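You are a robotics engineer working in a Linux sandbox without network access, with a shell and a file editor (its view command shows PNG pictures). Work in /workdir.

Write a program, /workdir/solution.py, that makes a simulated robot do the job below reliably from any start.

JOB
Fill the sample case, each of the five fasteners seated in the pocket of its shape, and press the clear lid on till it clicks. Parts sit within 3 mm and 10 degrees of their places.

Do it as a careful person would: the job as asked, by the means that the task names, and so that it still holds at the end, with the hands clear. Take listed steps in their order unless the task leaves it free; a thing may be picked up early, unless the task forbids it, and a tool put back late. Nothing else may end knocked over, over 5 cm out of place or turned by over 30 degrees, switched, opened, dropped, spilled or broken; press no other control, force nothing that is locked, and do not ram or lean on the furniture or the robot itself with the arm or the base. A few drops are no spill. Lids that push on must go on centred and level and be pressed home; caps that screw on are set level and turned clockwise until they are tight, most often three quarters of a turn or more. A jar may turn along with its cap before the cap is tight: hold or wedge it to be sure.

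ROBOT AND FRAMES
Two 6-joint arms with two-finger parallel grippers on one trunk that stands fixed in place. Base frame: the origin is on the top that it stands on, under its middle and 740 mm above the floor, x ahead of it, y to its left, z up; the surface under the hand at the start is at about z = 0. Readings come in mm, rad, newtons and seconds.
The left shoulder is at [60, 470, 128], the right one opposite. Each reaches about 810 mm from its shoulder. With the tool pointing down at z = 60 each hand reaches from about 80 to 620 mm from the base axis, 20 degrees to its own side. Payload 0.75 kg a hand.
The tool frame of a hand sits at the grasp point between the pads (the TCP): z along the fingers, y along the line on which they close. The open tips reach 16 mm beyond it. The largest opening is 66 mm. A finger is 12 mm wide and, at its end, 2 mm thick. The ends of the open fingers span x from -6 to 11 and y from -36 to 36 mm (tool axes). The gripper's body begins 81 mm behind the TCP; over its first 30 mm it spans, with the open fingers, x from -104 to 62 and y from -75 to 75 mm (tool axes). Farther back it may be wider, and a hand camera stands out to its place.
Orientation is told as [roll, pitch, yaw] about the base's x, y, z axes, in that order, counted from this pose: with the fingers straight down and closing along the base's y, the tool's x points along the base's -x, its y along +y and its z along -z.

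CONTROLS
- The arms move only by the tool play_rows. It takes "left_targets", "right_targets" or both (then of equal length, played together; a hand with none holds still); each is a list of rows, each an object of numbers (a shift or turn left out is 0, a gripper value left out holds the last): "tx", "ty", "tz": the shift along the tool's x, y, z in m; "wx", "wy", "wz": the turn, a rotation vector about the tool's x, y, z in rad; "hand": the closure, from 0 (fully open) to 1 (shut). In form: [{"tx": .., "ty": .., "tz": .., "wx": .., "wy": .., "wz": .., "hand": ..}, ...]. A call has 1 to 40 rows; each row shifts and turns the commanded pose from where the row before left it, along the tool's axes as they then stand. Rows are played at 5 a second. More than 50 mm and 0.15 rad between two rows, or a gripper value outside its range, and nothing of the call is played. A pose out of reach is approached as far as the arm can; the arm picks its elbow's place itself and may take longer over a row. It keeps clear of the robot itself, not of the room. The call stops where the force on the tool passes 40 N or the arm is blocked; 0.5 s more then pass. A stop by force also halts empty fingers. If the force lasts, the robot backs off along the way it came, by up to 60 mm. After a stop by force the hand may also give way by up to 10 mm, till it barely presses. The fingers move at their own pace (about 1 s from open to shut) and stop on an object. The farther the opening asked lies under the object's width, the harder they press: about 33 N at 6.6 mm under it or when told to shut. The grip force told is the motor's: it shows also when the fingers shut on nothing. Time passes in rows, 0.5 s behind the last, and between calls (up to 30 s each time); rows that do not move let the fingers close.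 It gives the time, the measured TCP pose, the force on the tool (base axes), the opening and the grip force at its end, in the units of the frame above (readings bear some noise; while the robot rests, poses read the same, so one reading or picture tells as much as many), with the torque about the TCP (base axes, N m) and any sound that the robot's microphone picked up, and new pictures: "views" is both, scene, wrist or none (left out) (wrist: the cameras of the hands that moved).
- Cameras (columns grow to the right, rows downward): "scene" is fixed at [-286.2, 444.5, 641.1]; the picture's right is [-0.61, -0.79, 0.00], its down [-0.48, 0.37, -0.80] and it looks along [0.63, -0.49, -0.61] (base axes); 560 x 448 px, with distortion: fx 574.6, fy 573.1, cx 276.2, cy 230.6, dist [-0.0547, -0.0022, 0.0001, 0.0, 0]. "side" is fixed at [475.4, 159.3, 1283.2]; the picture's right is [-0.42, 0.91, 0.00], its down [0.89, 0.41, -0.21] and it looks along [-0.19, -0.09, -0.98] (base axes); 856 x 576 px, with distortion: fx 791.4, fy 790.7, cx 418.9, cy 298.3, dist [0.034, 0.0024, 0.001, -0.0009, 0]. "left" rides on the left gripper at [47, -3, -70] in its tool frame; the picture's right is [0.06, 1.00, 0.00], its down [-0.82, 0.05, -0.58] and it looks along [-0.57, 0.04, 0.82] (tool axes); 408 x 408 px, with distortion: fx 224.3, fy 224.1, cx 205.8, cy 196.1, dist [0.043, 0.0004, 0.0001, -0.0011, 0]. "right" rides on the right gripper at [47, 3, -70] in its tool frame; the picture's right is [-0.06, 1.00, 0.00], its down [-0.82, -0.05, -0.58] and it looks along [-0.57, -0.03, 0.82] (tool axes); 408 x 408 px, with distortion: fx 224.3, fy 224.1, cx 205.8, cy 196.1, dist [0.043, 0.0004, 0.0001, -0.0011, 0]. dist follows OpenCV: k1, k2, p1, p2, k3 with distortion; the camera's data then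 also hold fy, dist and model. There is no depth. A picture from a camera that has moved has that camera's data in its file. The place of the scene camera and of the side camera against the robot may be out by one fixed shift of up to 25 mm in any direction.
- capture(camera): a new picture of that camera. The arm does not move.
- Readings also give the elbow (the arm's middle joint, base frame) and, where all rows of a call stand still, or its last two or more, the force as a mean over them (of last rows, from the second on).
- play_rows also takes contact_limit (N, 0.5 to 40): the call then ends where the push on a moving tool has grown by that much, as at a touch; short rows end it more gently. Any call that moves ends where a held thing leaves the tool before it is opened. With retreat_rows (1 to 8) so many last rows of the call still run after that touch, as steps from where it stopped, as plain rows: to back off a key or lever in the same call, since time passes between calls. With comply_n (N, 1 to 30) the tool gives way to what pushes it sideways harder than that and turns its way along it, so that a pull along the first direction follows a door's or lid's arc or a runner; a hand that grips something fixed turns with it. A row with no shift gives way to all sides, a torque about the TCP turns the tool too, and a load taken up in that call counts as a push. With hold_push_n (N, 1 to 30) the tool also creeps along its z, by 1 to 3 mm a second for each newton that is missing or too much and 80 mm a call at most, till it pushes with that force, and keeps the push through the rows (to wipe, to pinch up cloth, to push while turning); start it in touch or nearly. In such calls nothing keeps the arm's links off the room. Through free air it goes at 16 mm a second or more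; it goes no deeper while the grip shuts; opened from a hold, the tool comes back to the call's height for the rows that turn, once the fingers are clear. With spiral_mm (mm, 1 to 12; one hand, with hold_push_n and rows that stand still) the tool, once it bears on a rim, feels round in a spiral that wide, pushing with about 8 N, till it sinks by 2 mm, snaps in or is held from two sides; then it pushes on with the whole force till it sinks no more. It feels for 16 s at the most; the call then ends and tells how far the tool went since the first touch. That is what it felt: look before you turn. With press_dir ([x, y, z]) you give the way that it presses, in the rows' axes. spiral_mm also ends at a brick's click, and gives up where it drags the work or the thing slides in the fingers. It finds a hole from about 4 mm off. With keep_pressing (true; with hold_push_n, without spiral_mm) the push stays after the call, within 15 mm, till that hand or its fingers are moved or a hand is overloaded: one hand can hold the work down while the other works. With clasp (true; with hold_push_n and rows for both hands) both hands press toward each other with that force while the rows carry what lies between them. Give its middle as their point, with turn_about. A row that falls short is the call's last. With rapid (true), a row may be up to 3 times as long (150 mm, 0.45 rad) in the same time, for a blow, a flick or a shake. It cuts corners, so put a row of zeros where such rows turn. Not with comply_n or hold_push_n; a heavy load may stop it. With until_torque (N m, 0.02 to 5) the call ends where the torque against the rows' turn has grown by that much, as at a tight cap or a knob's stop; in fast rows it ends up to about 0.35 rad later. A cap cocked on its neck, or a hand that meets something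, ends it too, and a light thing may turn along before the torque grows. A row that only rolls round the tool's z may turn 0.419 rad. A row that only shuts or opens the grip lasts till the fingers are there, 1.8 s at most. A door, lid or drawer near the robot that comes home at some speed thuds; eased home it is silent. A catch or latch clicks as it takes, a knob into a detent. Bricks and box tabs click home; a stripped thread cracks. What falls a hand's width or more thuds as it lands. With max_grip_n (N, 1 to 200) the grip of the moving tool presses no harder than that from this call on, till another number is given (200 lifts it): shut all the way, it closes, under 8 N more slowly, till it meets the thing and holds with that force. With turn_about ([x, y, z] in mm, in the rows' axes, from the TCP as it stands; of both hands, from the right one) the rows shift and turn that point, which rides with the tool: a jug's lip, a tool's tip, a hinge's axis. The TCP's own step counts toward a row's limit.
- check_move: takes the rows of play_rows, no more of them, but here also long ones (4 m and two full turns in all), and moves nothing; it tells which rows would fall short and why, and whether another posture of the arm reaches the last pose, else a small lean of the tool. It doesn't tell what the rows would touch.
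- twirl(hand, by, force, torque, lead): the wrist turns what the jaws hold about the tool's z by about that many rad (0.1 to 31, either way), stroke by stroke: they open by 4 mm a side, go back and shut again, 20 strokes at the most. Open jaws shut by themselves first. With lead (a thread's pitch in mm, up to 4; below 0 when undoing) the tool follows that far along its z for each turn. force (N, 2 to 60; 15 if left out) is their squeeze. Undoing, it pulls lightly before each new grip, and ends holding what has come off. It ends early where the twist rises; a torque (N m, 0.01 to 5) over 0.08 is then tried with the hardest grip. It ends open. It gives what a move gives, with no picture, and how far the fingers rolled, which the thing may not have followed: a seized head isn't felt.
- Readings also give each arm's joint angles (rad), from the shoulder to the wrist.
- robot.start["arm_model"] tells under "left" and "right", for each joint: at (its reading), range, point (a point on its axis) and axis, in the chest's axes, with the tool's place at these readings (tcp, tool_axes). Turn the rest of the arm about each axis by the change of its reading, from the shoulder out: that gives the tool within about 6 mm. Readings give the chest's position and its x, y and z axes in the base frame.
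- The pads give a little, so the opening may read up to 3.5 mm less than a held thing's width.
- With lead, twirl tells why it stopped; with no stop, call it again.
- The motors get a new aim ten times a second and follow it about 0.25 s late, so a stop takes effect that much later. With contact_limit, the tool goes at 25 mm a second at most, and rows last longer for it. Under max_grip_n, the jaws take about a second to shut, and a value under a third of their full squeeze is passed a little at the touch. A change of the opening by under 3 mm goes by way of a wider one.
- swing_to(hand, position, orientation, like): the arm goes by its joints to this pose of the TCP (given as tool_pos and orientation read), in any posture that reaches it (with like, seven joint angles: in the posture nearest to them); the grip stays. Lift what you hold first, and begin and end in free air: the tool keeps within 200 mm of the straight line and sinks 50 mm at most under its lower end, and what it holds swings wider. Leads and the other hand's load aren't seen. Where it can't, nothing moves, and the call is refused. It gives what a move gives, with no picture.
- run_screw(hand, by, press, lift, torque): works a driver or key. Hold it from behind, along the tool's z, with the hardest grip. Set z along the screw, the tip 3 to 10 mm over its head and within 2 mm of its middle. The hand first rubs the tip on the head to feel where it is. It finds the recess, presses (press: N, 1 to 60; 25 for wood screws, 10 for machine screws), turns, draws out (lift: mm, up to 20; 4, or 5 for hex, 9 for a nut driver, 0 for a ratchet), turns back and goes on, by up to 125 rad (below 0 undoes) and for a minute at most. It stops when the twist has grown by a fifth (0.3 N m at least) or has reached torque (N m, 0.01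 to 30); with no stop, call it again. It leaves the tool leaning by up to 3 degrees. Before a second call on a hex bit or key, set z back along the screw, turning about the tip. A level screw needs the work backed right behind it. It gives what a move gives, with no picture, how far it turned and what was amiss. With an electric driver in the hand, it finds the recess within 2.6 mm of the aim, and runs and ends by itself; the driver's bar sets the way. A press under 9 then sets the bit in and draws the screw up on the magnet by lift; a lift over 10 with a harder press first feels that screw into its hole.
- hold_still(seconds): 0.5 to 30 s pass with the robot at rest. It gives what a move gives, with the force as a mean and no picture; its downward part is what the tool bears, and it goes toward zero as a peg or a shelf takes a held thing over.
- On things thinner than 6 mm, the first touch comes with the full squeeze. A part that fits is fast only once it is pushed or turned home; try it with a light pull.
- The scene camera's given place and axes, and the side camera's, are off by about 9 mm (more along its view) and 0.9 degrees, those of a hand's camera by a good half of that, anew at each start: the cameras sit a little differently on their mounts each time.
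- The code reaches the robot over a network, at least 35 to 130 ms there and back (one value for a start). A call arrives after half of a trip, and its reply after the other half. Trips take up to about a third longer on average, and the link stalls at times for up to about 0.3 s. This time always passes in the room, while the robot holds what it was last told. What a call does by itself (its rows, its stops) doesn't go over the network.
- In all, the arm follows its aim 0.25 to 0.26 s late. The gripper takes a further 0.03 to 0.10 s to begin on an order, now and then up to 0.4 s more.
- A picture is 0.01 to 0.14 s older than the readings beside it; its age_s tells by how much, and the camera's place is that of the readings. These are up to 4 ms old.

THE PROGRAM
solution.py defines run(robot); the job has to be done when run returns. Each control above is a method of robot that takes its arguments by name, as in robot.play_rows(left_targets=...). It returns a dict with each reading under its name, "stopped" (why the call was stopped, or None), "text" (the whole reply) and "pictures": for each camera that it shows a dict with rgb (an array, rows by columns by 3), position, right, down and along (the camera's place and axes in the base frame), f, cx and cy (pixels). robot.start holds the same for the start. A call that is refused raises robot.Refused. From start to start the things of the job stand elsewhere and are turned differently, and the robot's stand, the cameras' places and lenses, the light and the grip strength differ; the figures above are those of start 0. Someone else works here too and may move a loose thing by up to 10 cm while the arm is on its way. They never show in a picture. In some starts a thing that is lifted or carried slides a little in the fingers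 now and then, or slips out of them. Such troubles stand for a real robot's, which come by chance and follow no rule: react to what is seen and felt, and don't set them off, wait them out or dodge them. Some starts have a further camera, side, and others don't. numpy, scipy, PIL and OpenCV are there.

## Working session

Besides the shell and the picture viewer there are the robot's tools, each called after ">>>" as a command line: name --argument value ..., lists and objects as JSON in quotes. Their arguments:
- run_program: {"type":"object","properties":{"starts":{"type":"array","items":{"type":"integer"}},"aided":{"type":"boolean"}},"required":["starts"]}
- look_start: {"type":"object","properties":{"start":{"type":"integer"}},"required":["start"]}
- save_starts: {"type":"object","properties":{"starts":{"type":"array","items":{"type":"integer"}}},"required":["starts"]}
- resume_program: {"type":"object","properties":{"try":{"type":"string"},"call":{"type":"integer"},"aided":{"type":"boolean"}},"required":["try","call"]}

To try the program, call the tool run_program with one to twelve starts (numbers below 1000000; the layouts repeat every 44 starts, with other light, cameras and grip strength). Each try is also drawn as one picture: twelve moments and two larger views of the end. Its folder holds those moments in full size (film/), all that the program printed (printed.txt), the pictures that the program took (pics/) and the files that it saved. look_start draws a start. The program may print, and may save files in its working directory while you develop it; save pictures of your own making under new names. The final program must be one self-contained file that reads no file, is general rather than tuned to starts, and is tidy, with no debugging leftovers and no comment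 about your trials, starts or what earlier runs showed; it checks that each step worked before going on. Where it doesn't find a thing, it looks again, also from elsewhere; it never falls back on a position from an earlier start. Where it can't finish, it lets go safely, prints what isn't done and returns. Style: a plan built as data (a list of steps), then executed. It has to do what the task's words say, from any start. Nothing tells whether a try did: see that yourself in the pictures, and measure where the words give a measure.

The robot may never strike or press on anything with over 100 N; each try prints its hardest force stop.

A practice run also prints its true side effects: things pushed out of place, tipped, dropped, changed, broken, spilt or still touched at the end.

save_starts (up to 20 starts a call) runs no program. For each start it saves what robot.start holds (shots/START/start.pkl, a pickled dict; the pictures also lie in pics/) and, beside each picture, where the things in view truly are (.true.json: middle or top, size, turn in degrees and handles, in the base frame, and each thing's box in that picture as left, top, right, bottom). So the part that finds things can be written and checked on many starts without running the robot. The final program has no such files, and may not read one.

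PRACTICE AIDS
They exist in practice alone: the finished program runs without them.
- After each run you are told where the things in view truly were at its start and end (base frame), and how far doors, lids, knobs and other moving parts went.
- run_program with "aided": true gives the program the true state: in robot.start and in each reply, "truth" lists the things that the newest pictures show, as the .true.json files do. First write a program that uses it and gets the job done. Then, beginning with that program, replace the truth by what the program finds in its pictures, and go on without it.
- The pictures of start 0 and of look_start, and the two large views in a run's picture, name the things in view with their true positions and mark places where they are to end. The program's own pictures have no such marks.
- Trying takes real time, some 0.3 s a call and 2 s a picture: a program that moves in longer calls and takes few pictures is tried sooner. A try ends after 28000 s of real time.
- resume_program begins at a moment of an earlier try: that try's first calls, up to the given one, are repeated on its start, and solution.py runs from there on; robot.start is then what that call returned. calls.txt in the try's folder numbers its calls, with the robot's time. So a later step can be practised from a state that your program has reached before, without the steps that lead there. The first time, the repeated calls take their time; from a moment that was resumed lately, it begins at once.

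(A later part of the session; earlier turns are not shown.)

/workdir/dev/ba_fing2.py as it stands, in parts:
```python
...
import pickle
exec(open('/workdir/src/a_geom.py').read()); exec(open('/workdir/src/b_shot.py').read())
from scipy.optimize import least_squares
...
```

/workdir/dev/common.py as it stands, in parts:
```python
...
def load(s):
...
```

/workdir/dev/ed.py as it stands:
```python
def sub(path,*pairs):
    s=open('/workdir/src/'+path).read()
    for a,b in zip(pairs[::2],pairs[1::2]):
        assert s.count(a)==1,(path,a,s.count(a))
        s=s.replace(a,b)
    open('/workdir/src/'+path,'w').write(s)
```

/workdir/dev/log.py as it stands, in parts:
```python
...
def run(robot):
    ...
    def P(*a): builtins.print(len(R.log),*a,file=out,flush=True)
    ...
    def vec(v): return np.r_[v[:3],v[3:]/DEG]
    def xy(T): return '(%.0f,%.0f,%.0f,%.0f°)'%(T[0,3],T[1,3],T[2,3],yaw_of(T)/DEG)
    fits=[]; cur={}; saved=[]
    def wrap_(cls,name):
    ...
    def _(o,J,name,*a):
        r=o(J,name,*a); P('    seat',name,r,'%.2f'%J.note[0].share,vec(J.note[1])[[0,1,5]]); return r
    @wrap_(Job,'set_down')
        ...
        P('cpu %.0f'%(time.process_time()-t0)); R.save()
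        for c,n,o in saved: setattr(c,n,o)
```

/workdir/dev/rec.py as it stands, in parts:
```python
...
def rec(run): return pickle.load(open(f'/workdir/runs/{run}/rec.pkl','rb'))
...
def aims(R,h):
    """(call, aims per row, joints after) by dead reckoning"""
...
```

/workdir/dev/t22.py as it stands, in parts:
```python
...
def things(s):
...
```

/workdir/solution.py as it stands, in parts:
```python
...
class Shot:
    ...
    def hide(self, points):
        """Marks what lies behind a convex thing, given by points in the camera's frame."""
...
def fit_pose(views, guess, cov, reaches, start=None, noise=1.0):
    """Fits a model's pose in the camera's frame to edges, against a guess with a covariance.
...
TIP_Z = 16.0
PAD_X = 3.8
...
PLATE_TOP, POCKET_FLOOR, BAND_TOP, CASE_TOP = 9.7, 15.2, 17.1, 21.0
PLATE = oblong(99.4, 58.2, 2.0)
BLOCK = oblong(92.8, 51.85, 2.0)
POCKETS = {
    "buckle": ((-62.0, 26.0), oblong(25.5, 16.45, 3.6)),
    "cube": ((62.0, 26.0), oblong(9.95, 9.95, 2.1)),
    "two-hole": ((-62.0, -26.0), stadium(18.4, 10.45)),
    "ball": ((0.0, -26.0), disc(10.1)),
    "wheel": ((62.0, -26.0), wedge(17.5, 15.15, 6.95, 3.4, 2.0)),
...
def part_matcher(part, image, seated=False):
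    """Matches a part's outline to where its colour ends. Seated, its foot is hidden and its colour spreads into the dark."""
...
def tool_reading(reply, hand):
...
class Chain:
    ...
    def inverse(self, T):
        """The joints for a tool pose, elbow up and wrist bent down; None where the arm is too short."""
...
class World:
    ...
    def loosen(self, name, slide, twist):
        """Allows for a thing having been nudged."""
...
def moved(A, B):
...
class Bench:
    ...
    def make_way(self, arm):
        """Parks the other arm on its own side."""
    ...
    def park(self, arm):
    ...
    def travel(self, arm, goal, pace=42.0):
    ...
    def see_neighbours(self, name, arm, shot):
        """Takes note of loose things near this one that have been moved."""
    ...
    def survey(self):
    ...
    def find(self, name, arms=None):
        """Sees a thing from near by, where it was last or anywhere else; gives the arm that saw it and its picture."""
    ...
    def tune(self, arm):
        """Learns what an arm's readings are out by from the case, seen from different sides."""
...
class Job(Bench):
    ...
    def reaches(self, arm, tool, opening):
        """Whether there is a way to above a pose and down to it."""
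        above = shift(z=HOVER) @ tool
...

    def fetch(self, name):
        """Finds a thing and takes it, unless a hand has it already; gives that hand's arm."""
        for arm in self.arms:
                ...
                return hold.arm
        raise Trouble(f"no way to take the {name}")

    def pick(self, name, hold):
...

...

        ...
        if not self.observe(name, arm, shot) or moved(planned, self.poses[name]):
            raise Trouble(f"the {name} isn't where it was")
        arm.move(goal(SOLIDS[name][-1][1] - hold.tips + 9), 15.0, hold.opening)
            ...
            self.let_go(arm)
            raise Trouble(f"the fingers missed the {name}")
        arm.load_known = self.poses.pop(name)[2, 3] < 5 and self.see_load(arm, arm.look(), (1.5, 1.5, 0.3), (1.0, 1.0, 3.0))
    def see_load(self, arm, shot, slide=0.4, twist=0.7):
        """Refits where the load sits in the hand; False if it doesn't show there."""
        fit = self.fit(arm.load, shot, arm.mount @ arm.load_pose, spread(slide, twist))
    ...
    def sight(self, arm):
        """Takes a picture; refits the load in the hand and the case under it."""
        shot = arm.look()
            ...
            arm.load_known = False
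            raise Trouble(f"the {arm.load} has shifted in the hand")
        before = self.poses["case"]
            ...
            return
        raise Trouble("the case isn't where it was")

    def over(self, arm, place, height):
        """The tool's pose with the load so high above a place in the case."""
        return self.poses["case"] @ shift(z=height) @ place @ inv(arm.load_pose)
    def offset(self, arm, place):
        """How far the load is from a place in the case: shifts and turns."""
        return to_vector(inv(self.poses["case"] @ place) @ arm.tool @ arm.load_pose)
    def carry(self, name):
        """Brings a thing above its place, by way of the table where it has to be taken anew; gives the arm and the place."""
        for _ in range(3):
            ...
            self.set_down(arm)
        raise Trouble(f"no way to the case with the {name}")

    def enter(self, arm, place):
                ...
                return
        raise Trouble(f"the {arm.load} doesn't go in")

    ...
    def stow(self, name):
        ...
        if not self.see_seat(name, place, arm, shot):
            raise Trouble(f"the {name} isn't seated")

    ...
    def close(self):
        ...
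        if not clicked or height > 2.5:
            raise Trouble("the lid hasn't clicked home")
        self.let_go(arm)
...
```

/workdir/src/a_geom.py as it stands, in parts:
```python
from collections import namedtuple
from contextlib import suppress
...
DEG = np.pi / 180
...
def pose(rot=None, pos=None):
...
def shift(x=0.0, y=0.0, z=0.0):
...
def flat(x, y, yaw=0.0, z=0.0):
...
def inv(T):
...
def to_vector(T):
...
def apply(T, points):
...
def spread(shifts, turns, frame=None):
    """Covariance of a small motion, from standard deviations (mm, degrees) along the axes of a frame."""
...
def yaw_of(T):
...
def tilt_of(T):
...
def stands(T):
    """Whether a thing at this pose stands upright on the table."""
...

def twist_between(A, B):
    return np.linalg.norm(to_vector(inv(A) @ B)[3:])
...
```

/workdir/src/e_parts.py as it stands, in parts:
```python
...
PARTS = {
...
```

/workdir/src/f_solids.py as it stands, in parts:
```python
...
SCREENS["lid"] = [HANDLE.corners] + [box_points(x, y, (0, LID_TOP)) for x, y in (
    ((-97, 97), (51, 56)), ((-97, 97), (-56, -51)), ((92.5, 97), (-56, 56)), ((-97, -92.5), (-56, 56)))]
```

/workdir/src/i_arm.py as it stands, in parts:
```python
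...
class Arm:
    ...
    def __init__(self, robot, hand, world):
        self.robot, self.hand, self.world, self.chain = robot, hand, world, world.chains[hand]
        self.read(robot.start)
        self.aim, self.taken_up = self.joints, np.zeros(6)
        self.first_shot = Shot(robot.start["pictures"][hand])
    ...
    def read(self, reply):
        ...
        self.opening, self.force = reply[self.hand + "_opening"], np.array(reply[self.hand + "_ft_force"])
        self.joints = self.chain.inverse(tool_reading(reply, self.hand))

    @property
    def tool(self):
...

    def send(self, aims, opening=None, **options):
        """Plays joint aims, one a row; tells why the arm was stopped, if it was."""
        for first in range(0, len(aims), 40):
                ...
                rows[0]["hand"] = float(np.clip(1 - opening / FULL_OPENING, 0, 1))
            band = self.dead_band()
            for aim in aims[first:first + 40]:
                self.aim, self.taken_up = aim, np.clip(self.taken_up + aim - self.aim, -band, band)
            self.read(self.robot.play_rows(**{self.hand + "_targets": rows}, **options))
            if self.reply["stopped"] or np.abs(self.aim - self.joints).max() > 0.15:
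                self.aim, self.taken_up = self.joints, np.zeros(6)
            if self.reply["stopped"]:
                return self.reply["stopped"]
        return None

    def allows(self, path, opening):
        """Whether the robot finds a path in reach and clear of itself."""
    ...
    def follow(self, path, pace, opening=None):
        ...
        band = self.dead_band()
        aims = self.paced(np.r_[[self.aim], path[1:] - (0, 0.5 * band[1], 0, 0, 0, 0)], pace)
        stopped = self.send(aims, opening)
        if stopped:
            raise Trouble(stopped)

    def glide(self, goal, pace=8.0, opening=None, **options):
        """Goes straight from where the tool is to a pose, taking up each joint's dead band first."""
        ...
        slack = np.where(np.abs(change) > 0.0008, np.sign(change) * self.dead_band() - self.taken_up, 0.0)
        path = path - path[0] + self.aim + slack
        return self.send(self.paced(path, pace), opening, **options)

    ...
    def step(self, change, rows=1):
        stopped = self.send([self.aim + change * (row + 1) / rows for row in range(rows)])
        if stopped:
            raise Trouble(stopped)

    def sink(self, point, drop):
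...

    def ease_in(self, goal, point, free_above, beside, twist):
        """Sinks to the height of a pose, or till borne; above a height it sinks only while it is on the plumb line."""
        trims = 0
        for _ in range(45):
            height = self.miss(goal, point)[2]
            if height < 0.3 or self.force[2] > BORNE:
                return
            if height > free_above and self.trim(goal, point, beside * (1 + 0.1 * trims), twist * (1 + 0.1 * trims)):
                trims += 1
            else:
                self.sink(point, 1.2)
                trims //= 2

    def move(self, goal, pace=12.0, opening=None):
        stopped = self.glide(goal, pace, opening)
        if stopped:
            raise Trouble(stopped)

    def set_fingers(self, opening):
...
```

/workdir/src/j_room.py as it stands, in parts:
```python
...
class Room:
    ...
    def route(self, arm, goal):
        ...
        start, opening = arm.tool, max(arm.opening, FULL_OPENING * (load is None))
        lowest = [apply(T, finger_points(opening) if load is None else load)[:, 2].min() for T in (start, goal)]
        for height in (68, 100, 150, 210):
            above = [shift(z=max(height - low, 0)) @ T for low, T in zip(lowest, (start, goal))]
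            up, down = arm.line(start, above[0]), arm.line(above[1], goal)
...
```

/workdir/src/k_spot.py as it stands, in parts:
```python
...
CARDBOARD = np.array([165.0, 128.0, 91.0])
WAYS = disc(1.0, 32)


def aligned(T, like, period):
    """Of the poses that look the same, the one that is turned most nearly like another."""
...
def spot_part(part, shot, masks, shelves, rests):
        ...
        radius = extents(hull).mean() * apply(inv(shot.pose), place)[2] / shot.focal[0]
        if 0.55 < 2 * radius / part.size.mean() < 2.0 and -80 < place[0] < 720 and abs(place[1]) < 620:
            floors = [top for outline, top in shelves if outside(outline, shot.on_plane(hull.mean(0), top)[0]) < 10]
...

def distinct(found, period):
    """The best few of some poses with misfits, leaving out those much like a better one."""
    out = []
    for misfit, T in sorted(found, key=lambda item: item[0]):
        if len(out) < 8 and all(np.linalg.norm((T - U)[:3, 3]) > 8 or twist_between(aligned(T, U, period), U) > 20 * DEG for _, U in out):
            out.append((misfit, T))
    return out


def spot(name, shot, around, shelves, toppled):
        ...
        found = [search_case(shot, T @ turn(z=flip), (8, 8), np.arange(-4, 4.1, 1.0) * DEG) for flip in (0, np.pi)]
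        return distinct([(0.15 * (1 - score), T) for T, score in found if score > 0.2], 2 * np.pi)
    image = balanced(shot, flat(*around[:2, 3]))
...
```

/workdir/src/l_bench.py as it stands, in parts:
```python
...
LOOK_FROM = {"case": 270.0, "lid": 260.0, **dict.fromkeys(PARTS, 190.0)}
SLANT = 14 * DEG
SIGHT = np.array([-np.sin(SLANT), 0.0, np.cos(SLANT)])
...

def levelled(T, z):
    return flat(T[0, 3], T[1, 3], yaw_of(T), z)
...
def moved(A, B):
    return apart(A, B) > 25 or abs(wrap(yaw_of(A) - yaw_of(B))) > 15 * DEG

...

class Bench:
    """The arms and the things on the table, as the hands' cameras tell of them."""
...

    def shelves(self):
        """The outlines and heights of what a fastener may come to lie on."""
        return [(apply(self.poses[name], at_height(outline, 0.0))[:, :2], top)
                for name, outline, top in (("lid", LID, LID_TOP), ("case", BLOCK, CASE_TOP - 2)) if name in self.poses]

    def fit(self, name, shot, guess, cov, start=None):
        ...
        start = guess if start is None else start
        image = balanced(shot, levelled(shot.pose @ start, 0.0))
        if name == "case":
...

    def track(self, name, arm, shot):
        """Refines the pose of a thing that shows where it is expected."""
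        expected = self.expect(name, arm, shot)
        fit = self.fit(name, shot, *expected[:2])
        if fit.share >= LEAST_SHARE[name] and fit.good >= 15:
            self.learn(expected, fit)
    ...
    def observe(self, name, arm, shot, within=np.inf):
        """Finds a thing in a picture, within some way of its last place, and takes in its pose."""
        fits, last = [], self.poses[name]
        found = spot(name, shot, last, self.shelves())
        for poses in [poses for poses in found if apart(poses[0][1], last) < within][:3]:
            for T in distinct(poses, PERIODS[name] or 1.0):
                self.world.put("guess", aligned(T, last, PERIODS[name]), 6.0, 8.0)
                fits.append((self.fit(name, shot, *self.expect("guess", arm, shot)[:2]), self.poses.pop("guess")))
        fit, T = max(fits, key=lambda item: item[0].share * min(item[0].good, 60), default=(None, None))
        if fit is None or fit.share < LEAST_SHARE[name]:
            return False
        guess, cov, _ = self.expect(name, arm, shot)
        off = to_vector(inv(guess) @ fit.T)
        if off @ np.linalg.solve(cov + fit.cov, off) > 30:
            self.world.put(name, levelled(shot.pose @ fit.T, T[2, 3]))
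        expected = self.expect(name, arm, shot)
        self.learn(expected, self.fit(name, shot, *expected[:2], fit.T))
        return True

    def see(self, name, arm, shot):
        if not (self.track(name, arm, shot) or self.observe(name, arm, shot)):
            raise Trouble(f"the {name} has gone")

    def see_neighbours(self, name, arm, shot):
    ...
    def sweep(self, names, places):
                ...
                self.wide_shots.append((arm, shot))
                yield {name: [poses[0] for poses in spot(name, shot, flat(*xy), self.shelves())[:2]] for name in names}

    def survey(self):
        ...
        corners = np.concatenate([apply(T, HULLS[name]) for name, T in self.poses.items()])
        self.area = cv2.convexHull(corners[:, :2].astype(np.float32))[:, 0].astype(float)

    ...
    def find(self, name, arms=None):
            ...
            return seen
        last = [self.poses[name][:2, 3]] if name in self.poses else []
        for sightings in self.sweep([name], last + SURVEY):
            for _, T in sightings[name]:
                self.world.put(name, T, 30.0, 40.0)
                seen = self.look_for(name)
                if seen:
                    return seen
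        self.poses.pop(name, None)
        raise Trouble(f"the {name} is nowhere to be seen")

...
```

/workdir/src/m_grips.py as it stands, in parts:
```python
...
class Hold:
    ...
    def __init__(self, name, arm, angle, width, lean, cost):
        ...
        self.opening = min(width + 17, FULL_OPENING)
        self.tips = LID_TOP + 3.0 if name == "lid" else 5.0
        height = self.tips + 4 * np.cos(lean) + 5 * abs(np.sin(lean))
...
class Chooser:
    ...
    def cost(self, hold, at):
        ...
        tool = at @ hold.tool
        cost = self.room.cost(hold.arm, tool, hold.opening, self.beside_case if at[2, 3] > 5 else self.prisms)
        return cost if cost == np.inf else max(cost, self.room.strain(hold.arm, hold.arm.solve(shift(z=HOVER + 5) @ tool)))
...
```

```bash
cd /workdir/dev && python - <<'EOF'
import json,glob,numpy as np
D={}
for f in glob.glob('/workdir/shots/*/pics/*.true.json'):
    t=json.load(open(f))
    for x in (t if isinstance(t,list) else t.get('things',t)): D.setdefault((x['name'],tuple(x['size'])),{})[f.split('/')[3]]=x['centre']
for k,v in D.items(): a=np.array(list(v.values())); print(k,len(a),a.min(0),a.max(0))
EOF
```

```text
('sample case', (200.0, 118.0, 21.0)) 44 [ 57. -72.  11.] [422. 426.  11.]
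('two-hole stopper', (36.0, 20.0, 14.0)) 44 [  93. -136.    7.] [555. 316.   7.]
('ball stopper', (19.0, 19.0, 21.0)) 44 [  41. -152.   11.] [540. 351.  11.]
('wheel stopper', (34.0, 28.0, 14.0)) 44 [104. -19.   7.] [480. 489.   7.]
('strap buckle', (50.0, 32.0, 13.0)) 44 [  80. -144.    7.] [520. 204.   7.]
('cube stopper', (19.0, 19.0, 21.0)) 44 [106. -32.  11.] [530. 434.  11.]
('case lid', (193.0, 111.0, 50.0)) 44 [195.   6.  25.] [507. 445.  25.]
('leaflet', (420.0, 193.0, 265.0)) 21 [ 504. -480.  133.] [ 604. -380.  133.]
('dispenser foot', (130.0, 130.0, 98.0)) 28 [ 225. -480.   49.] [ 325. -380.   49.]
('spool', (56.0, 53.0, 58.0)) 18 [ 205. -650.   29.] [ 305. -550.   29.]
('scrap tray', (140.0, 140.0, 25.0)) 44 [ 235. -280.   13.] [ 335. -180.   13.]
('empty spool', (56.0, 53.0, 58.0)) 20 [ 315. -720.   29.] [ 415. -620.   29.]
('stock carton', (220.0, 140.0, 120.0)) 31 [545. 420.  60.] [645. 520.  60.]
('stock carton', (180.0, 120.0, 100.0)) 36 [555. 150.  50.] [655. 250.  50.]
```

View /workdir/start0/pics/000_side.png

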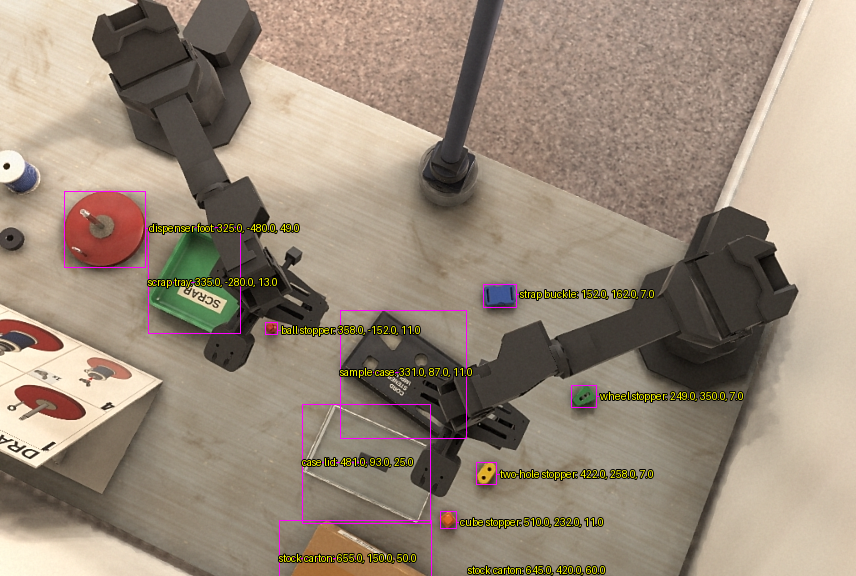

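```bash
cd /workdir/dev && python - <<'EOF'
from ed import sub
sub('k_spot.py',
'''WAYS = disc(1.0, 32)''','''WAYS = disc(1.0, 32)
WORKPLACE = oblong(360.0, 430.0, 1.0) + (300.0, 170.0)''',
'''and -80 < place[0] < 720 and abs(place[1]) < 620:''','''and outside(WORKPLACE, place) < 0:''',
'''def distinct(found, period):
    """The best few of some poses with misfits, leaving out those much like a better one."""
    out = []
    for misfit, T in sorted(found, key=lambda item: item[0]):
        if len(out) < 8 and all(np.linalg.norm((T - U)[:3, 3]) > 8 or twist_between(aligned(T, U, period), U) > 20 * DEG for _, U in out):
            out.append((misfit, T))
    return out
''','''def distinct(found, period, gap=8.0, twist=20 * DEG):
    """The best few of some poses with misfits, leaving out those much like a better one."""
    out = []
    for misfit, T in sorted(found, key=lambda item: item[0]):
        if len(out) < 8 and all(np.linalg.norm((T - U)[:3, 3]) > gap or twist_between(aligned(T, U, period), U) > twist
                                for _, U in out):
            out.append((misfit, T))
    return out
''',
'''for T, score in found if score > 0.2], 2 * np.pi)''','''for T, score in found if score > 0.2 and outside(WORKPLACE, T[:2, 3]) < 0], 2 * np.pi)''')
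s=open('../src/l_bench.py').read()
a=s.index('def aligned'); b=s.index('def levelled'); s=s[:a]+s[b:]
a=s.index('def distinct'); b=s.index('class Bench'); s=s[:a]+s[b:]
open('../src/l_bench.py','w').write(s)
sub('l_bench.py',
'''    return apart(A, B) > 25 or abs(wrap(yaw_of(A) - yaw_of(B))) > 15 * DEG''',
'''    return apart(A, B) > 25 or twist_between(A, B) > 15 * DEG''',
'''    def shelves(self):
        """The outlines and heights of what a fastener may come to lie on."""
        return [(apply(self.poses[name], at_height(outline, 0.0))[:, :2], top)
                for name, outline, top in (("lid", LID, LID_TOP), ("case", BLOCK, CASE_TOP - 2)) if name in self.poses]
''','''    def spot(self, name, shot, around, toppled):
        shelves = [(footprint(apply(self.poses[under], at_height(outline, 0.0))), height)
                   for under, outline, height in SHELVES.get(name, ()) if under in self.poses]
        return spot(name, shot, around, shelves, toppled)
''',
'''SLANT = 14 * DEG''','''# What each thing may come to lie on, within which outline, and how high.
SHELVES = {"lid": [("case", PLATE, CASE_TOP - 3), ("case", PLATE * (2.0, 2.6), CASE_TOP / 2)],
           **dict.fromkeys(PARTS, [("lid", LID, LID_TOP), ("case", BLOCK, CASE_TOP - 3)])}
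SLANT = 14 * DEG''',
'''        fits, last = [], self.poses[name]
        found = spot(name, shot, last, self.shelves())
        for poses in [poses for poses in found if apart(poses[0][1], last) < within][:3]:
            for T in distinct(poses, PERIODS[name] or 1.0):
                self.world.put("guess", aligned(T, last, PERIODS[name]), 6.0, 8.0)
                fits.append((self.fit(name, shot, *self.expect("guess", arm, shot)[:2]), self.poses.pop("guess")))
        fit, T = max(fits, key=lambda item: item[0].share * min(item[0].good, 60), default=(None, None))
        if fit is None or fit.share < LEAST_SHARE[name]:
            return False
        guess, cov, _ = self.expect(name, arm, shot)
        off = to_vector(inv(guess) @ fit.T)
        if off @ np.linalg.solve(cov + fit.cov, off) > 30:
            self.world.put(name, levelled(shot.pose @ fit.T, T[2, 3]))
        expected = self.expect(name, arm, shot)
        self.learn(expected, self.fit(name, shot, *expected[:2], fit.T))
        return True

    def see(self, name, arm, shot):
        if not (self.track(name, arm, shot) or self.observe(name, arm, shot)):
            raise Trouble(f"the {name} has gone")
''','''        fits, last = [], self.poses[name]
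        for _, T in self.spot(name, shot, last, True):
            if apart(T, last) < within:
                self.world.put("guess", aligned(T, last, PERIODS[name]), 6.0, 8.0)
                fit = self.fit(name, shot, *self.expect("guess", arm, shot)[:2])
                standing = stands(self.poses.pop("guess"))
                fits.append((fit.share * min(fit.good, 30) * (1.0 if standing else 0.9), fit, standing))
        _, fit, standing = max(fits, key=lambda item: item[0], default=(0, None, False))
        if fit is None or fit.share < LEAST_SHARE[name]:
            return False
        guess, cov, _ = self.expect(name, arm, shot)
        off = to_vector(inv(guess) @ fit.T)
        if standing != stands(last) or twist_between(guess, fit.T) > 12 * DEG or off @ np.linalg.solve(cov + fit.cov, off) > 30:
            self.world.put(name, levelled(shot.pose @ fit.T, 0.0) if standing else shot.pose @ fit.T)
        return self.track(name, arm, shot, fit.T)
''',
'''    def track(self, name, arm, shot):''','''    def track(self, name, arm, shot, start=None):''',
'''        fit = self.fit(name, shot, *expected[:2])
        if fit.share >= LEAST_SHARE[name] and fit.good >= 15:''','''        fit = self.fit(name, shot, *expected[:2], start)
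        if fit.share >= LEAST_SHARE[name] and fit.good >= 15:''',
'''                yield {name: [poses[0] for poses in spot(name, shot, flat(*xy), self.shelves())[:2]] for name in names}''',
'''                yield {name: distinct(self.spot(name, shot, flat(*xy), False), 0.0, 60.0, np.inf)[:2] for name in names}''',
'''        last = [self.poses[name][:2, 3]] if name in self.poses else []
        for sightings in self.sweep([name], last + SURVEY):
            for _, T in sightings[name]:
                self.world.put(name, T, 30.0, 40.0)
                seen = self.look_for(name)
                if seen:
                    return seen
        self.poses.pop(name, None)
        raise''','''        last = self.poses.get(name)
        for sightings in self.sweep([name], SURVEY if last is None else [last[:2, 3], *SURVEY]):
            for _, T in sightings[name]:
                self.world.put(name, T, 30.0, 40.0)
                seen = self.look_for(name)
                if seen:
                    return seen
                if last is not None:
                    self.world.put(name, last, 30.0, 40.0)
        raise''',
'''        self.area = cv2.convexHull(corners[:, :2].astype(np.float32))[:, 0].astype(float)''','''        self.area = footprint(corners)''',
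'''        image = balanced(shot, levelled(shot.pose @ start, 0.0))''','''        image = balanced(shot, flat(*(shot.pose @ start)[:2, 3]))''')
sub('i_arm.py',
'''            band = self.dead_band()
            for aim in aims[first:first + 40]:
                self.aim, self.taken_up = aim, np.clip(self.taken_up + aim - self.aim, -band, band)
            self.read(self.robot.play_rows(**{self.hand + "_targets": rows}, **options))
''','''            try:
                self.read(self.robot.play_rows(**{self.hand + "_targets": rows}, **options))
            except self.robot.Refused as refusal:
                raise Trouble(refusal)
            band = self.dead_band()
            for aim in aims[first:first + 40]:
                self.aim, self.taken_up = aim, np.clip(self.taken_up + aim - self.aim, -band, band)
''',
'''    def send(self, aims, opening=None, **options):
        """Plays joint aims, one a row; tells why the arm was stopped, if it was."""''',
'''    def send(self, aims, opening=None, **options):
        """Plays joint aims, one a row."""''',
'''            if self.reply["stopped"]:
                return self.reply["stopped"]
        return None
''','''            if self.reply["stopped"]:
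                raise Trouble(self.reply["stopped"])
''',
'''        aims = self.paced(np.r_[[self.aim], path[1:] - (0, 0.5 * band[1], 0, 0, 0, 0)], pace)
        stopped = self.send(aims, opening)
        if stopped:
            raise Trouble(stopped)

    def glide(self, goal, pace=8.0, opening=None, **options):''','''        self.send(self.paced(np.r_[[self.aim], path[1:] - (0, 0.5 * band[1], 0, 0, 0, 0)], pace), opening)

    def move(self, goal, pace=12.0, opening=None):''',
'''        path = path - path[0] + self.aim + slack
        return self.send(self.paced(path, pace), opening, **options)''','''        self.send(self.paced(path - path[0] + self.aim + slack, pace), opening)''',
'''        stopped = self.send([self.aim + change * (row + 1) / rows for row in range(rows)])
        if stopped:
            raise Trouble(stopped)
''','''        self.send([self.aim + change * (row + 1) / rows for row in range(rows)])
''',
'''    def ease_in(self, goal, point, free_above, beside, twist):
        """Sinks to the height of a pose, or till borne; above a height it sinks only while it is on the plumb line."""
        trims = 0
        for _ in range(45):
            height = self.miss(goal, point)[2]
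            if height < 0.3 or self.force[2] > BORNE:
                return
            if height > free_above and self.trim(goal, point, beside * (1 + 0.1 * trims), twist * (1 + 0.1 * trims)):
                trims += 1
            else:
                self.sink(point, 1.2)
                trims //= 2

    def move(self, goal, pace=12.0, opening=None):
        stopped = self.glide(goal, pace, opening)
        if stopped:
            raise Trouble(stopped)
''','''    def feel_round(self, point, radius):
        """Leads a point of the hand once round a small circle, by the wrist."""
        slopes = self.slopes(point)[[0, 1, 5], 3:]
        circle = at_height(np.r_[disc(radius, 8), [(radius, 0), (0, 0)]], 0.0)
        self.send([self.aim + np.r_[0, 0, 0, np.linalg.solve(slopes, aside)] for aside in circle])

    def ease_in(self, goal, point, twist):
        """Sinks to a pose: at first only while it is on the plumb line, and feeling for the way in where it is borne."""
        trims, radii = 0, [1.6, 2.2, 2.8]
        for _ in range(50):
            height, slack = self.miss(goal, point)[2], 1 + 0.1 * trims
            if height < 0.3 or self.force[2] > BORNE and (height < 1.0 or not radii):
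                return
            if self.force[2] > BORNE:
                self.feel_round(point, radii.pop(0))
            elif height > 2.5 and self.trim(goal, point, 0.35 * slack, twist * slack):
                trims += 1
            else:
                self.sink(point, 1.2)
                trims //= 2

    def ease_off(self, point):
        """Takes the hand's weight off what it touches."""
        for _ in range(12):
            if self.force[2] < 0:
                return
            self.sink(point, -np.clip(0.4 * self.force[2], 1.5, 4.5))
''')
EOF
cat ../src/i_arm.py | sed -n 68,110p
```

```text
    def rows(self, aims):
        poses = [self.chain.forward(q) for q in [self.aim, *aims]]
        steps = [to_vector(inv(a) @ b) / (1000, 1000, 1000, 1, 1, 1) for a, b in zip(poses, poses[1:])]
        return [dict(zip(("tx", "ty", "tz", "wx", "wy", "wz"), step.tolist())) for step in steps]

    def send(self, aims, opening=None, **options):
        """Plays joint aims, one a row."""
        for first in range(0, len(aims), 40):
            rows = self.rows(aims[first:first + 40])
            if opening is not None:
                rows[0]["hand"] = float(np.clip(1 - opening / FULL_OPENING, 0, 1))
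            try:
                self.read(self.robot.play_rows(**{self.hand + "_targets": rows}, **options))
            except self.robot.Refused as refusal:
                raise Trouble(refusal)
            band = self.dead_band()
            for aim in aims[first:first + 40]:
                self.aim, self.taken_up = aim, np.clip(self.taken_up + aim - self.aim, -band, band)
            if self.reply["stopped"] or np.abs(self.aim - self.joints).max() > 0.15:
                self.aim, self.taken_up = self.joints, np.zeros(6)
            if self.reply["stopped"]:
                raise Trouble(self.reply["stopped"])

    def allows(self, path, opening):
        """Whether the robot finds a path in reach and clear of itself."""
        rows = self.rows(path[np.unique(np.linspace(1, len(path) - 1, 30).astype(int))])
        rows[0]["hand"] = 1 - opening / FULL_OPENING
        try:
            return "fall short" not in self.robot.check_move(**{self.hand + "_targets": rows})["text"]
        except self.robot.Refused:
            return False

    def follow(self, path, pace, opening=None):
        """Goes along a path of joints through free air."""
        band = self.dead_band()
        self.send(self.paced(np.r_[[self.aim], path[1:] - (0, 0.5 * band[1], 0, 0, 0, 0)], pace), opening)

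    def move(self, goal, pace=12.0, opening=None):
        """Goes straight from where the tool is to a pose, taking up each joint's dead band first."""
        path = self.line(self.tool, goal)
        if path is None:
            raise Trouble("the pose is out of reach")
        change = path[-1] - path[0]
```

```bash
cd /workdir/dev && python - <<'EOF'
from rec import *
R=rec('026_start1')
for n,k,r in R['log']:
    if isinstance(r,dict) and 'snap' in r.get('text',''): print([k for k in r if not k.startswith(('left','right'))], r.get('heard'), r['text'][-300:])
EOF
```

```text
['stopped', 'text', 'time', 'chest position', 'chest axes', 'heard', 'truth', 'pictures'] snap ce: 0.0
right_joint angles: [0.143, -0.155, 0.0, 1.721, -0.019, 1.62, 0.168]
right_elbow: [71.9, -468.1, 433.9]
left joints allow a turn about the tool's z of: [1.222, -4.712]
chest position: [-0.1, 0.1, 127.9]
chest axes: [[1.0, 0.0, 0.0002], [0.0, 1.0, 0.0001], [-0.0002, -0.0001, 1.0]]
heard: snap
```

```bash
cd /workdir && cat > src/n_job.py <<'EOF'
# ---------------------------------------------------------------- the job

TIPS = np.array([PAD_X, 0.0, TIP_Z])
HARDEST_PRESS = 36.0


class Job(Bench):
    """The steps of the job; achieved and seated tell what holds so far."""

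    def __init__(self, robot):
        super().__init__(robot)
        self.achieved = set()

    # ------------------------------------------------------------ taking hold

    def reaches(self, arm, tool, opening):
        """Whether there is a way to above a pose and down to it."""
        above = shift(z=HOVER) @ tool
        path, down = self.room.route(arm, above), arm.line(above, tool)
        if path is None or down is None:
            return False
        self.make_way(arm)
        return arm.allows(np.r_[path, down], opening)

    def fetch(self, name):
        """Finds a thing and takes it, unless a hand has it already; gives that hand's arm."""
        for arm in self.arms:
            if arm.load == name:
                return arm
        self.free_hands()
        self.see_neighbours(name, *self.find(name))
        for _, hold in Chooser(self, name).holds(self.poses[name])[:12]:
            if hold.arm not in self.tuned:
                self.tune(hold.arm)
            if self.reaches(hold.arm, self.poses[name] @ hold.tool, hold.opening):
                self.pick(name, hold)
                return hold.arm
        raise Trouble(f"no way to take the {name}")

    def pick(self, name, hold):
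        arm, planned = hold.arm, self.poses[name]

        def goal(height):
            tool = self.poses[name] @ hold.tool
            floor = CASE_TOP * raised(name, self.poses[name])
            return shift(z=height + max(floor + 1.0 - lowest(tool, finger_points(hold.opening)), 0.0)) @ tool

        self.travel(arm, goal(HOVER))
        if not self.observe(name, arm, arm.look()) or moved(planned, self.poses[name]):
            raise Trouble(f"the {name} isn't where it was")
        arm.move(goal(SOLIDS[name][-1][:, 2].max() - hold.tips + 9), 15.0, hold.opening)
        if not self.track(name, arm, arm.look()):
            raise Trouble(f"the {name} isn't where it was")
        arm.move(goal(8.0), 8.0)
        arm.lower(goal(0.5), TIPS)
        if arm.miss(goal(0.0), TIPS)[2] < -1.2:
            arm.move(goal(0.0))
        arm.set_fingers(0.0)
        lying, squared = inv(arm.tool) @ self.poses[name], inv(hold.tool)
        arm.load, arm.load_pose, arm.hold = name, pose(squared[:3, :3], (lying[0, 3], 0.0, lying[2, 3])), hold
        standing = stands(self.poses.pop(name))
        if not -4.5 < arm.opening - hold.width < 2.5:
            self.let_go(arm)
            raise Trouble(f"the fingers missed the {name}")
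        doubt = ((1.5, 1.5, 0.3), (1.0, 1.0, 3.0)) if standing else (2.0, 6.0)
        seen = self.see_load(arm, arm.look(), *doubt)
        arm.load_known = standing and seen and self.tips_over(arm) > 3.5

    def see_load(self, arm, shot, slide=0.4, twist=0.7):
        """Refits where the load sits in the hand; False if it doesn't show there."""
        fit = self.fit(arm.load, shot, arm.mount @ arm.load_pose, spread(slide, twist))
        if fit.share < LEAST_SHARE[arm.load]:
            return False
        arm.load_pose = inv(arm.mount) @ fit.T
        for piece in SCREENS[arm.load]:
            shot.hide(apply(fit.T, piece))
        return True

    @staticmethod
    def tips_over(arm):
        """How far the fingertips are above the load's underside."""
        return lowest(inv(arm.load_pose), finger_points(arm.opening))

    # ------------------------------------------------------------ letting go

    def let_go(self, arm):
        arm.ease_off(TIPS)
        name, T = arm.load, arm.tool @ arm.load_pose
        arm.load = None
        self.world.put(name, T if raised(name, T) or tilt_of(T) > 45 * DEG else levelled(T, 0.0))
        arm.set_fingers(min(max(arm.hold.opening, arm.opening + 12), FULL_OPENING))
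        arm.move(shift(z=45) @ arm.tool)

    def set_down(self, arm):
        """Leaves the load at a free place on the table, or else on whatever is under it."""
        tools = [at @ inv(arm.load_pose) for _, at in Chooser(self, arm.load).spots(arm.hold)[:12]]
        tool = next((tool for tool in tools if self.reaches(arm, tool, arm.hold.opening)), None)
        if tool is None:
            tool = shift(z=-lowest(arm.tool @ arm.load_pose, HULLS[arm.load])) @ arm.tool
            arm.move(shift(z=HOVER) @ tool)
        else:
            self.travel(arm, shift(z=HOVER) @ tool)
            arm.move(shift(z=14) @ tool)
        arm.lower(shift(z=-2) @ tool, TIPS)
        self.let_go(arm)

    def free_hands(self):
        for arm in self.arms:
            if arm.load:
                self.set_down(arm)

    def recover(self):
        """Takes note of a load that is lost, and lifts the hands clear of the things."""
        for arm in self.arms:
            if arm.load:
                with suppress(Trouble):
                    arm.set_fingers(0.0)
                if arm.opening < 0.4 * arm.hold.width:
                    self.world.put(arm.load, levelled(arm.tool @ arm.load_pose, 0.0), 60.0, 90.0)
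                    self.achieved.discard("checked")
                    arm.load = None
            height = lowest(arm.tool @ arm.load_pose, HULLS[arm.load]) if arm.load else lowest(arm.tool, finger_points(arm.opening))
            if height < 60:
                arm.move(shift(z=70 - height) @ arm.tool)

    # ------------------------------------------------------------ bringing home

    def sight(self, arm):
        """Takes a picture; refits the load in the hand and the case under it."""
        shot = arm.look()
        if not (self.see_load(arm, shot) or self.see_load(arm, shot, 3.0, 8.0)):
            arm.load_known = False
            raise Trouble(f"the {arm.load} has shifted in the hand")
        before = self.poses["case"]
        if not (self.track("case", arm, shot) or self.observe("case", arm, shot)):
            self.recover()
            self.find("case", [arm])
        elif not moved(before, self.poses["case"]):
            return
        raise Trouble("the case isn't where it was")

    def over(self, arm, place, height):
        """The tool's pose with the load so high above a place in the case."""
        return self.poses["case"] @ shift(z=height) @ place @ inv(arm.load_pose)

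    def offset(self, arm, place):
        """How far the load is from a place in the case: shifts and turns."""
        return to_vector(inv(self.poses["case"] @ place) @ arm.tool @ arm.load_pose)

    def carry(self, name):
        """Brings a thing above its place, by way of the table where it has to be taken anew; gives the arm and the place."""
        for _ in range(4):
            arm = self.fetch(name)
            chooser = Chooser(self, name)
            for cost, place in chooser.homes(arm.hold) if arm.load_known else ():
                if cost <= chooser.detour and self.reaches(arm, self.over(arm, place, 0.0), arm.hold.opening):
                    self.travel(arm, self.over(arm, place, HOVER))
                    self.sight(arm)
                    return arm, place
            self.set_down(arm)
        raise Trouble(f"no way to the case with the {name}")

    def enter(self, arm, place):
        """Lowers the load well past the case's top, looking and correcting on the way."""
        rim, point = CASE_TOP - place[2, 3], arm.load_pose[:3, 3]
        for _ in range(3):
            arm.move(self.over(arm, place, rim + 18))
            self.sight(arm)
            arm.move(self.over(arm, place, rim + 9), 6.0)
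            arm.lower(self.over(arm, place, rim + 4), point)
            self.sight(arm)
            depth = np.clip(self.tips_over(arm) - 0.8, 3.0, 4.0)
            arm.ease_in(self.over(arm, place, rim - depth), point, 0.004 if arm.load == "lid" else 0.012)
            self.world.loosen("case", 1.0, 0.5)
            self.sight(arm)
            offset = self.offset(arm, place)
            if offset[2] < rim - 2.4 and np.linalg.norm(offset[:2]) < 3.0:
                return
        arm.load_known = False
        raise Trouble(f"the {arm.load} doesn't go in")

    def see_seat(self, name, arm, shot):
        """Looks whether a fastener shows seated where it was left, and refines its place as a mark on the case."""
        place, case = self.seated.pop(name), self.expect("case", arm, shot)[0]
        views = [(shot, part_matcher(PARTS[name], balanced(shot, self.poses["case"]), True))]
        fit = fit_pose(views, case @ place, spread((1.5, 1.5, 0.3), (1.0, 1.0, 4.0)), (8, 5, 3, 2))
        seat = levelled(inv(case) @ fit.T, POCKET_FLOOR)
        if fit.share >= LEAST_SHARE[name] and apart(seat, shift(*POCKETS[name][0])) < 3.0:
            self.seated[name] = seat
        return name in self.seated

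    # ------------------------------------------------------------ the steps

    def get_bearings(self):
        self.survey()
        self.achieved.add("found")

    def stow(self, name):
        arm, place = self.carry(name)
        self.enter(arm, place)
        self.let_go(arm)
        self.seated[name] = place
        self.world.loosen("case", 1.0, 0.5)
        shot = arm.look()
        if not self.track("case", arm, shot):
            arm, shot = self.find("case")
        if not self.see_seat(name, arm, shot):
            raise Trouble(f"the {name} isn't seated")

    def check_filling(self):
        """Looks at the uncovered case from two sides."""
        self.free_hands()
        self.find("lid")
        if not stands(self.poses["lid"]):
            self.set_down(self.fetch("lid"))
        unlike = None
        for _ in range(2):
            arm, shot = self.look_for("case", None, unlike) or self.find("case")
            unlike = arm.tool
            astray = [name for name in PARTS if not self.see_seat(name, arm, shot)]
            if astray:
                raise Trouble("not seated: " + ", ".join(astray))
        self.achieved.add("checked")

    def close(self):
        arm, place = self.carry("lid")
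        self.enter(arm, place)
        arm.heard_click = False
        with suppress(Trouble):
            for _ in range(30):
                if arm.force[2] > HARDEST_PRESS or arm.heard_click and self.offset(arm, place)[2] < 2.0:
                    break
                arm.sink(arm.load_pose[:3, 3], 1.5)
        if not arm.heard_click:
            self.achieved.discard("checked")
            raise Trouble("the lid hasn't clicked home")
        self.achieved.add("closed")
        self.let_go(arm)

    def withdraw(self):
        for arm in self.arms:
            if arm.load and "closed" in self.achieved:
                self.let_go(arm)
        self.free_hands()
        for arm in self.arms:
            self.park(arm)
        self.achieved.add("clear")


EOF
cat > src/o_run.py <<'EOF'
# ---------------------------------------------------------------- the plan

Step = namedtuple("Step", "title action arguments needs achieves")
PLAN = [
    Step("find the things", Job.get_bearings, (), (), "found"),
    *(Step(f"seat the {name}", Job.stow, (name,), ("found",), name) for name in PARTS),
    Step("check the filling", Job.check_filling, (), tuple(PARTS), "checked"),
    Step("press the lid on", Job.close, (), ("checked",), "closed"),
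    Step("take the hands clear", Job.withdraw, (), (), "clear"),
]
TRIES = 8


def run(robot):
    """Takes the first step whose result doesn't hold, again and again, till none is left that may be tried."""
    job, failures, troubled = Job(robot), Counter(), False
    while True:
        holds = job.achieved.union(job.seated)
        undone = [step for step in PLAN if step.achieves not in holds]
        step = next((step for step in undone if holds.issuperset(step.needs) and failures[step] < TRIES), None)
        if step is None:
            break
        try:
            if troubled:
                job.recover()
                troubled = False
            else:
                step.action(job, *step.arguments)
        except Trouble as trouble:
            print(f"{step.title}: {trouble}")
            failures[step] += 1
            troubled = True
    print("Not done: " + "; ".join(step.title for step in undone) if undone else "The case is filled and its lid has clicked home.")
EOF
cd dev && python - <<'EOF'
from ed import sub
sub('a_geom.py','from collections import namedtuple','from collections import Counter, namedtuple',
'''def twist_between''','''def lowest(T, points):
    return apply(T, points)[:, 2].min()


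def twist_between''')
sub('f_solids.py','''    ((-97, 97), (51, 56)), ((-97, 97), (-56, -51)), ((92.5, 97), (-56, 56)), ((-97, -92.5), (-56, 56)))]
''','''    ((-97, 97), (51, 56)), ((-97, 97), (-56, -51)), ((92.5, 97), (-56, 56)), ((-97, -92.5), (-56, 56)))]


def raised(name, T):
    """Whether a thing at this pose lies on another."""
    return lowest(T, HULLS[name]) > 6
''')
sub('i_arm.py','''        self.read(robot.start)
''','''        self.heard_click = False
        self.read(robot.start)
''','''        self.joints = self.chain.inverse(tool_reading(reply, self.hand))
''','''        self.joints = self.chain.inverse(tool_reading(reply, self.hand))
        self.heard_click |= any(sound in str(reply.get("heard")) for sound in ("snap", "click"))
''')
sub('j_room.py','''        lowest = [apply(T, finger_points(opening) if load is None else load)[:, 2].min() for T in (start, goal)]''',
'''        lows = [lowest(T, finger_points(opening) if load is None else load) for T in (start, goal)]''','zip(lowest, (start','zip(lows, (start')
sub('m_grips.py','self.beside_case if at[2, 3] > 5 else self.prisms','self.beside_case if raised(self.name, at) else self.prisms',
'if name == "lid" else 5.0','if name == "lid" else 5.5')
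s=open('log.py').read()
s=s.replace('''        r=o(J,name,*a); P('    seat',name,r,'%.2f'%J.note[0].share,vec(J.note[1])[[0,1,5]]); return r''',
'''        pl=J.seated[name]; r=o(J,name,*a); f=lastfit[0]; P('    seat',name,r,'%.2f/%d'%(f.share,f.good),vec(to_vector(inv(pl)@J.seated[name]))[[0,1,5]] if r else ''); return r
    lastfit=[None]; ofp=fit_pose
    def fp(*a,**k): lastfit[0]=ofp(*a,**k); return lastfit[0]
    globals()['fit_pose']=fp
    @wrap_(Arm,'feel_round')
    def _(o,arm,pt,r):
        z=arm.tool[2,3]; F=arm.force[2]; o(arm,pt,r); P('    feel %.1f F %.0f -> %.0f dz %.1f'%(r,F,arm.force[2],arm.tool[2,3]-z))''')
s=s.replace("def xy(T): return '(%.0f,%.0f,%.0f,%.0f°)'%(T[0,3],T[1,3],T[2,3],yaw_of(T)/DEG)",
"def xy(T): return '(%.0f,%.0f,%.0f,%.0f°%s)'%(T[0,3],T[1,3],T[2,3],yaw_of(T)/DEG,'' if stands(T) else ' TILT %.0f'%(tilt_of(T)/DEG))")
s=s.replace("        for c,n,o in saved: setattr(c,n,o)","        for c,n,o in saved: setattr(c,n,o)\n        globals()['fit_pose']=ofp")
s=s.replace("'opening %.1f'","'opening %.1f'")
open('log.py','w').write(s)
EOF
cd .. && bash dev/mk.sh log.py && python -m pyflakes solution.py 2>/dev/null | head; python -c "import ast;ast.parse(open('solution.py').read())"
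```

```text
(no output)
```

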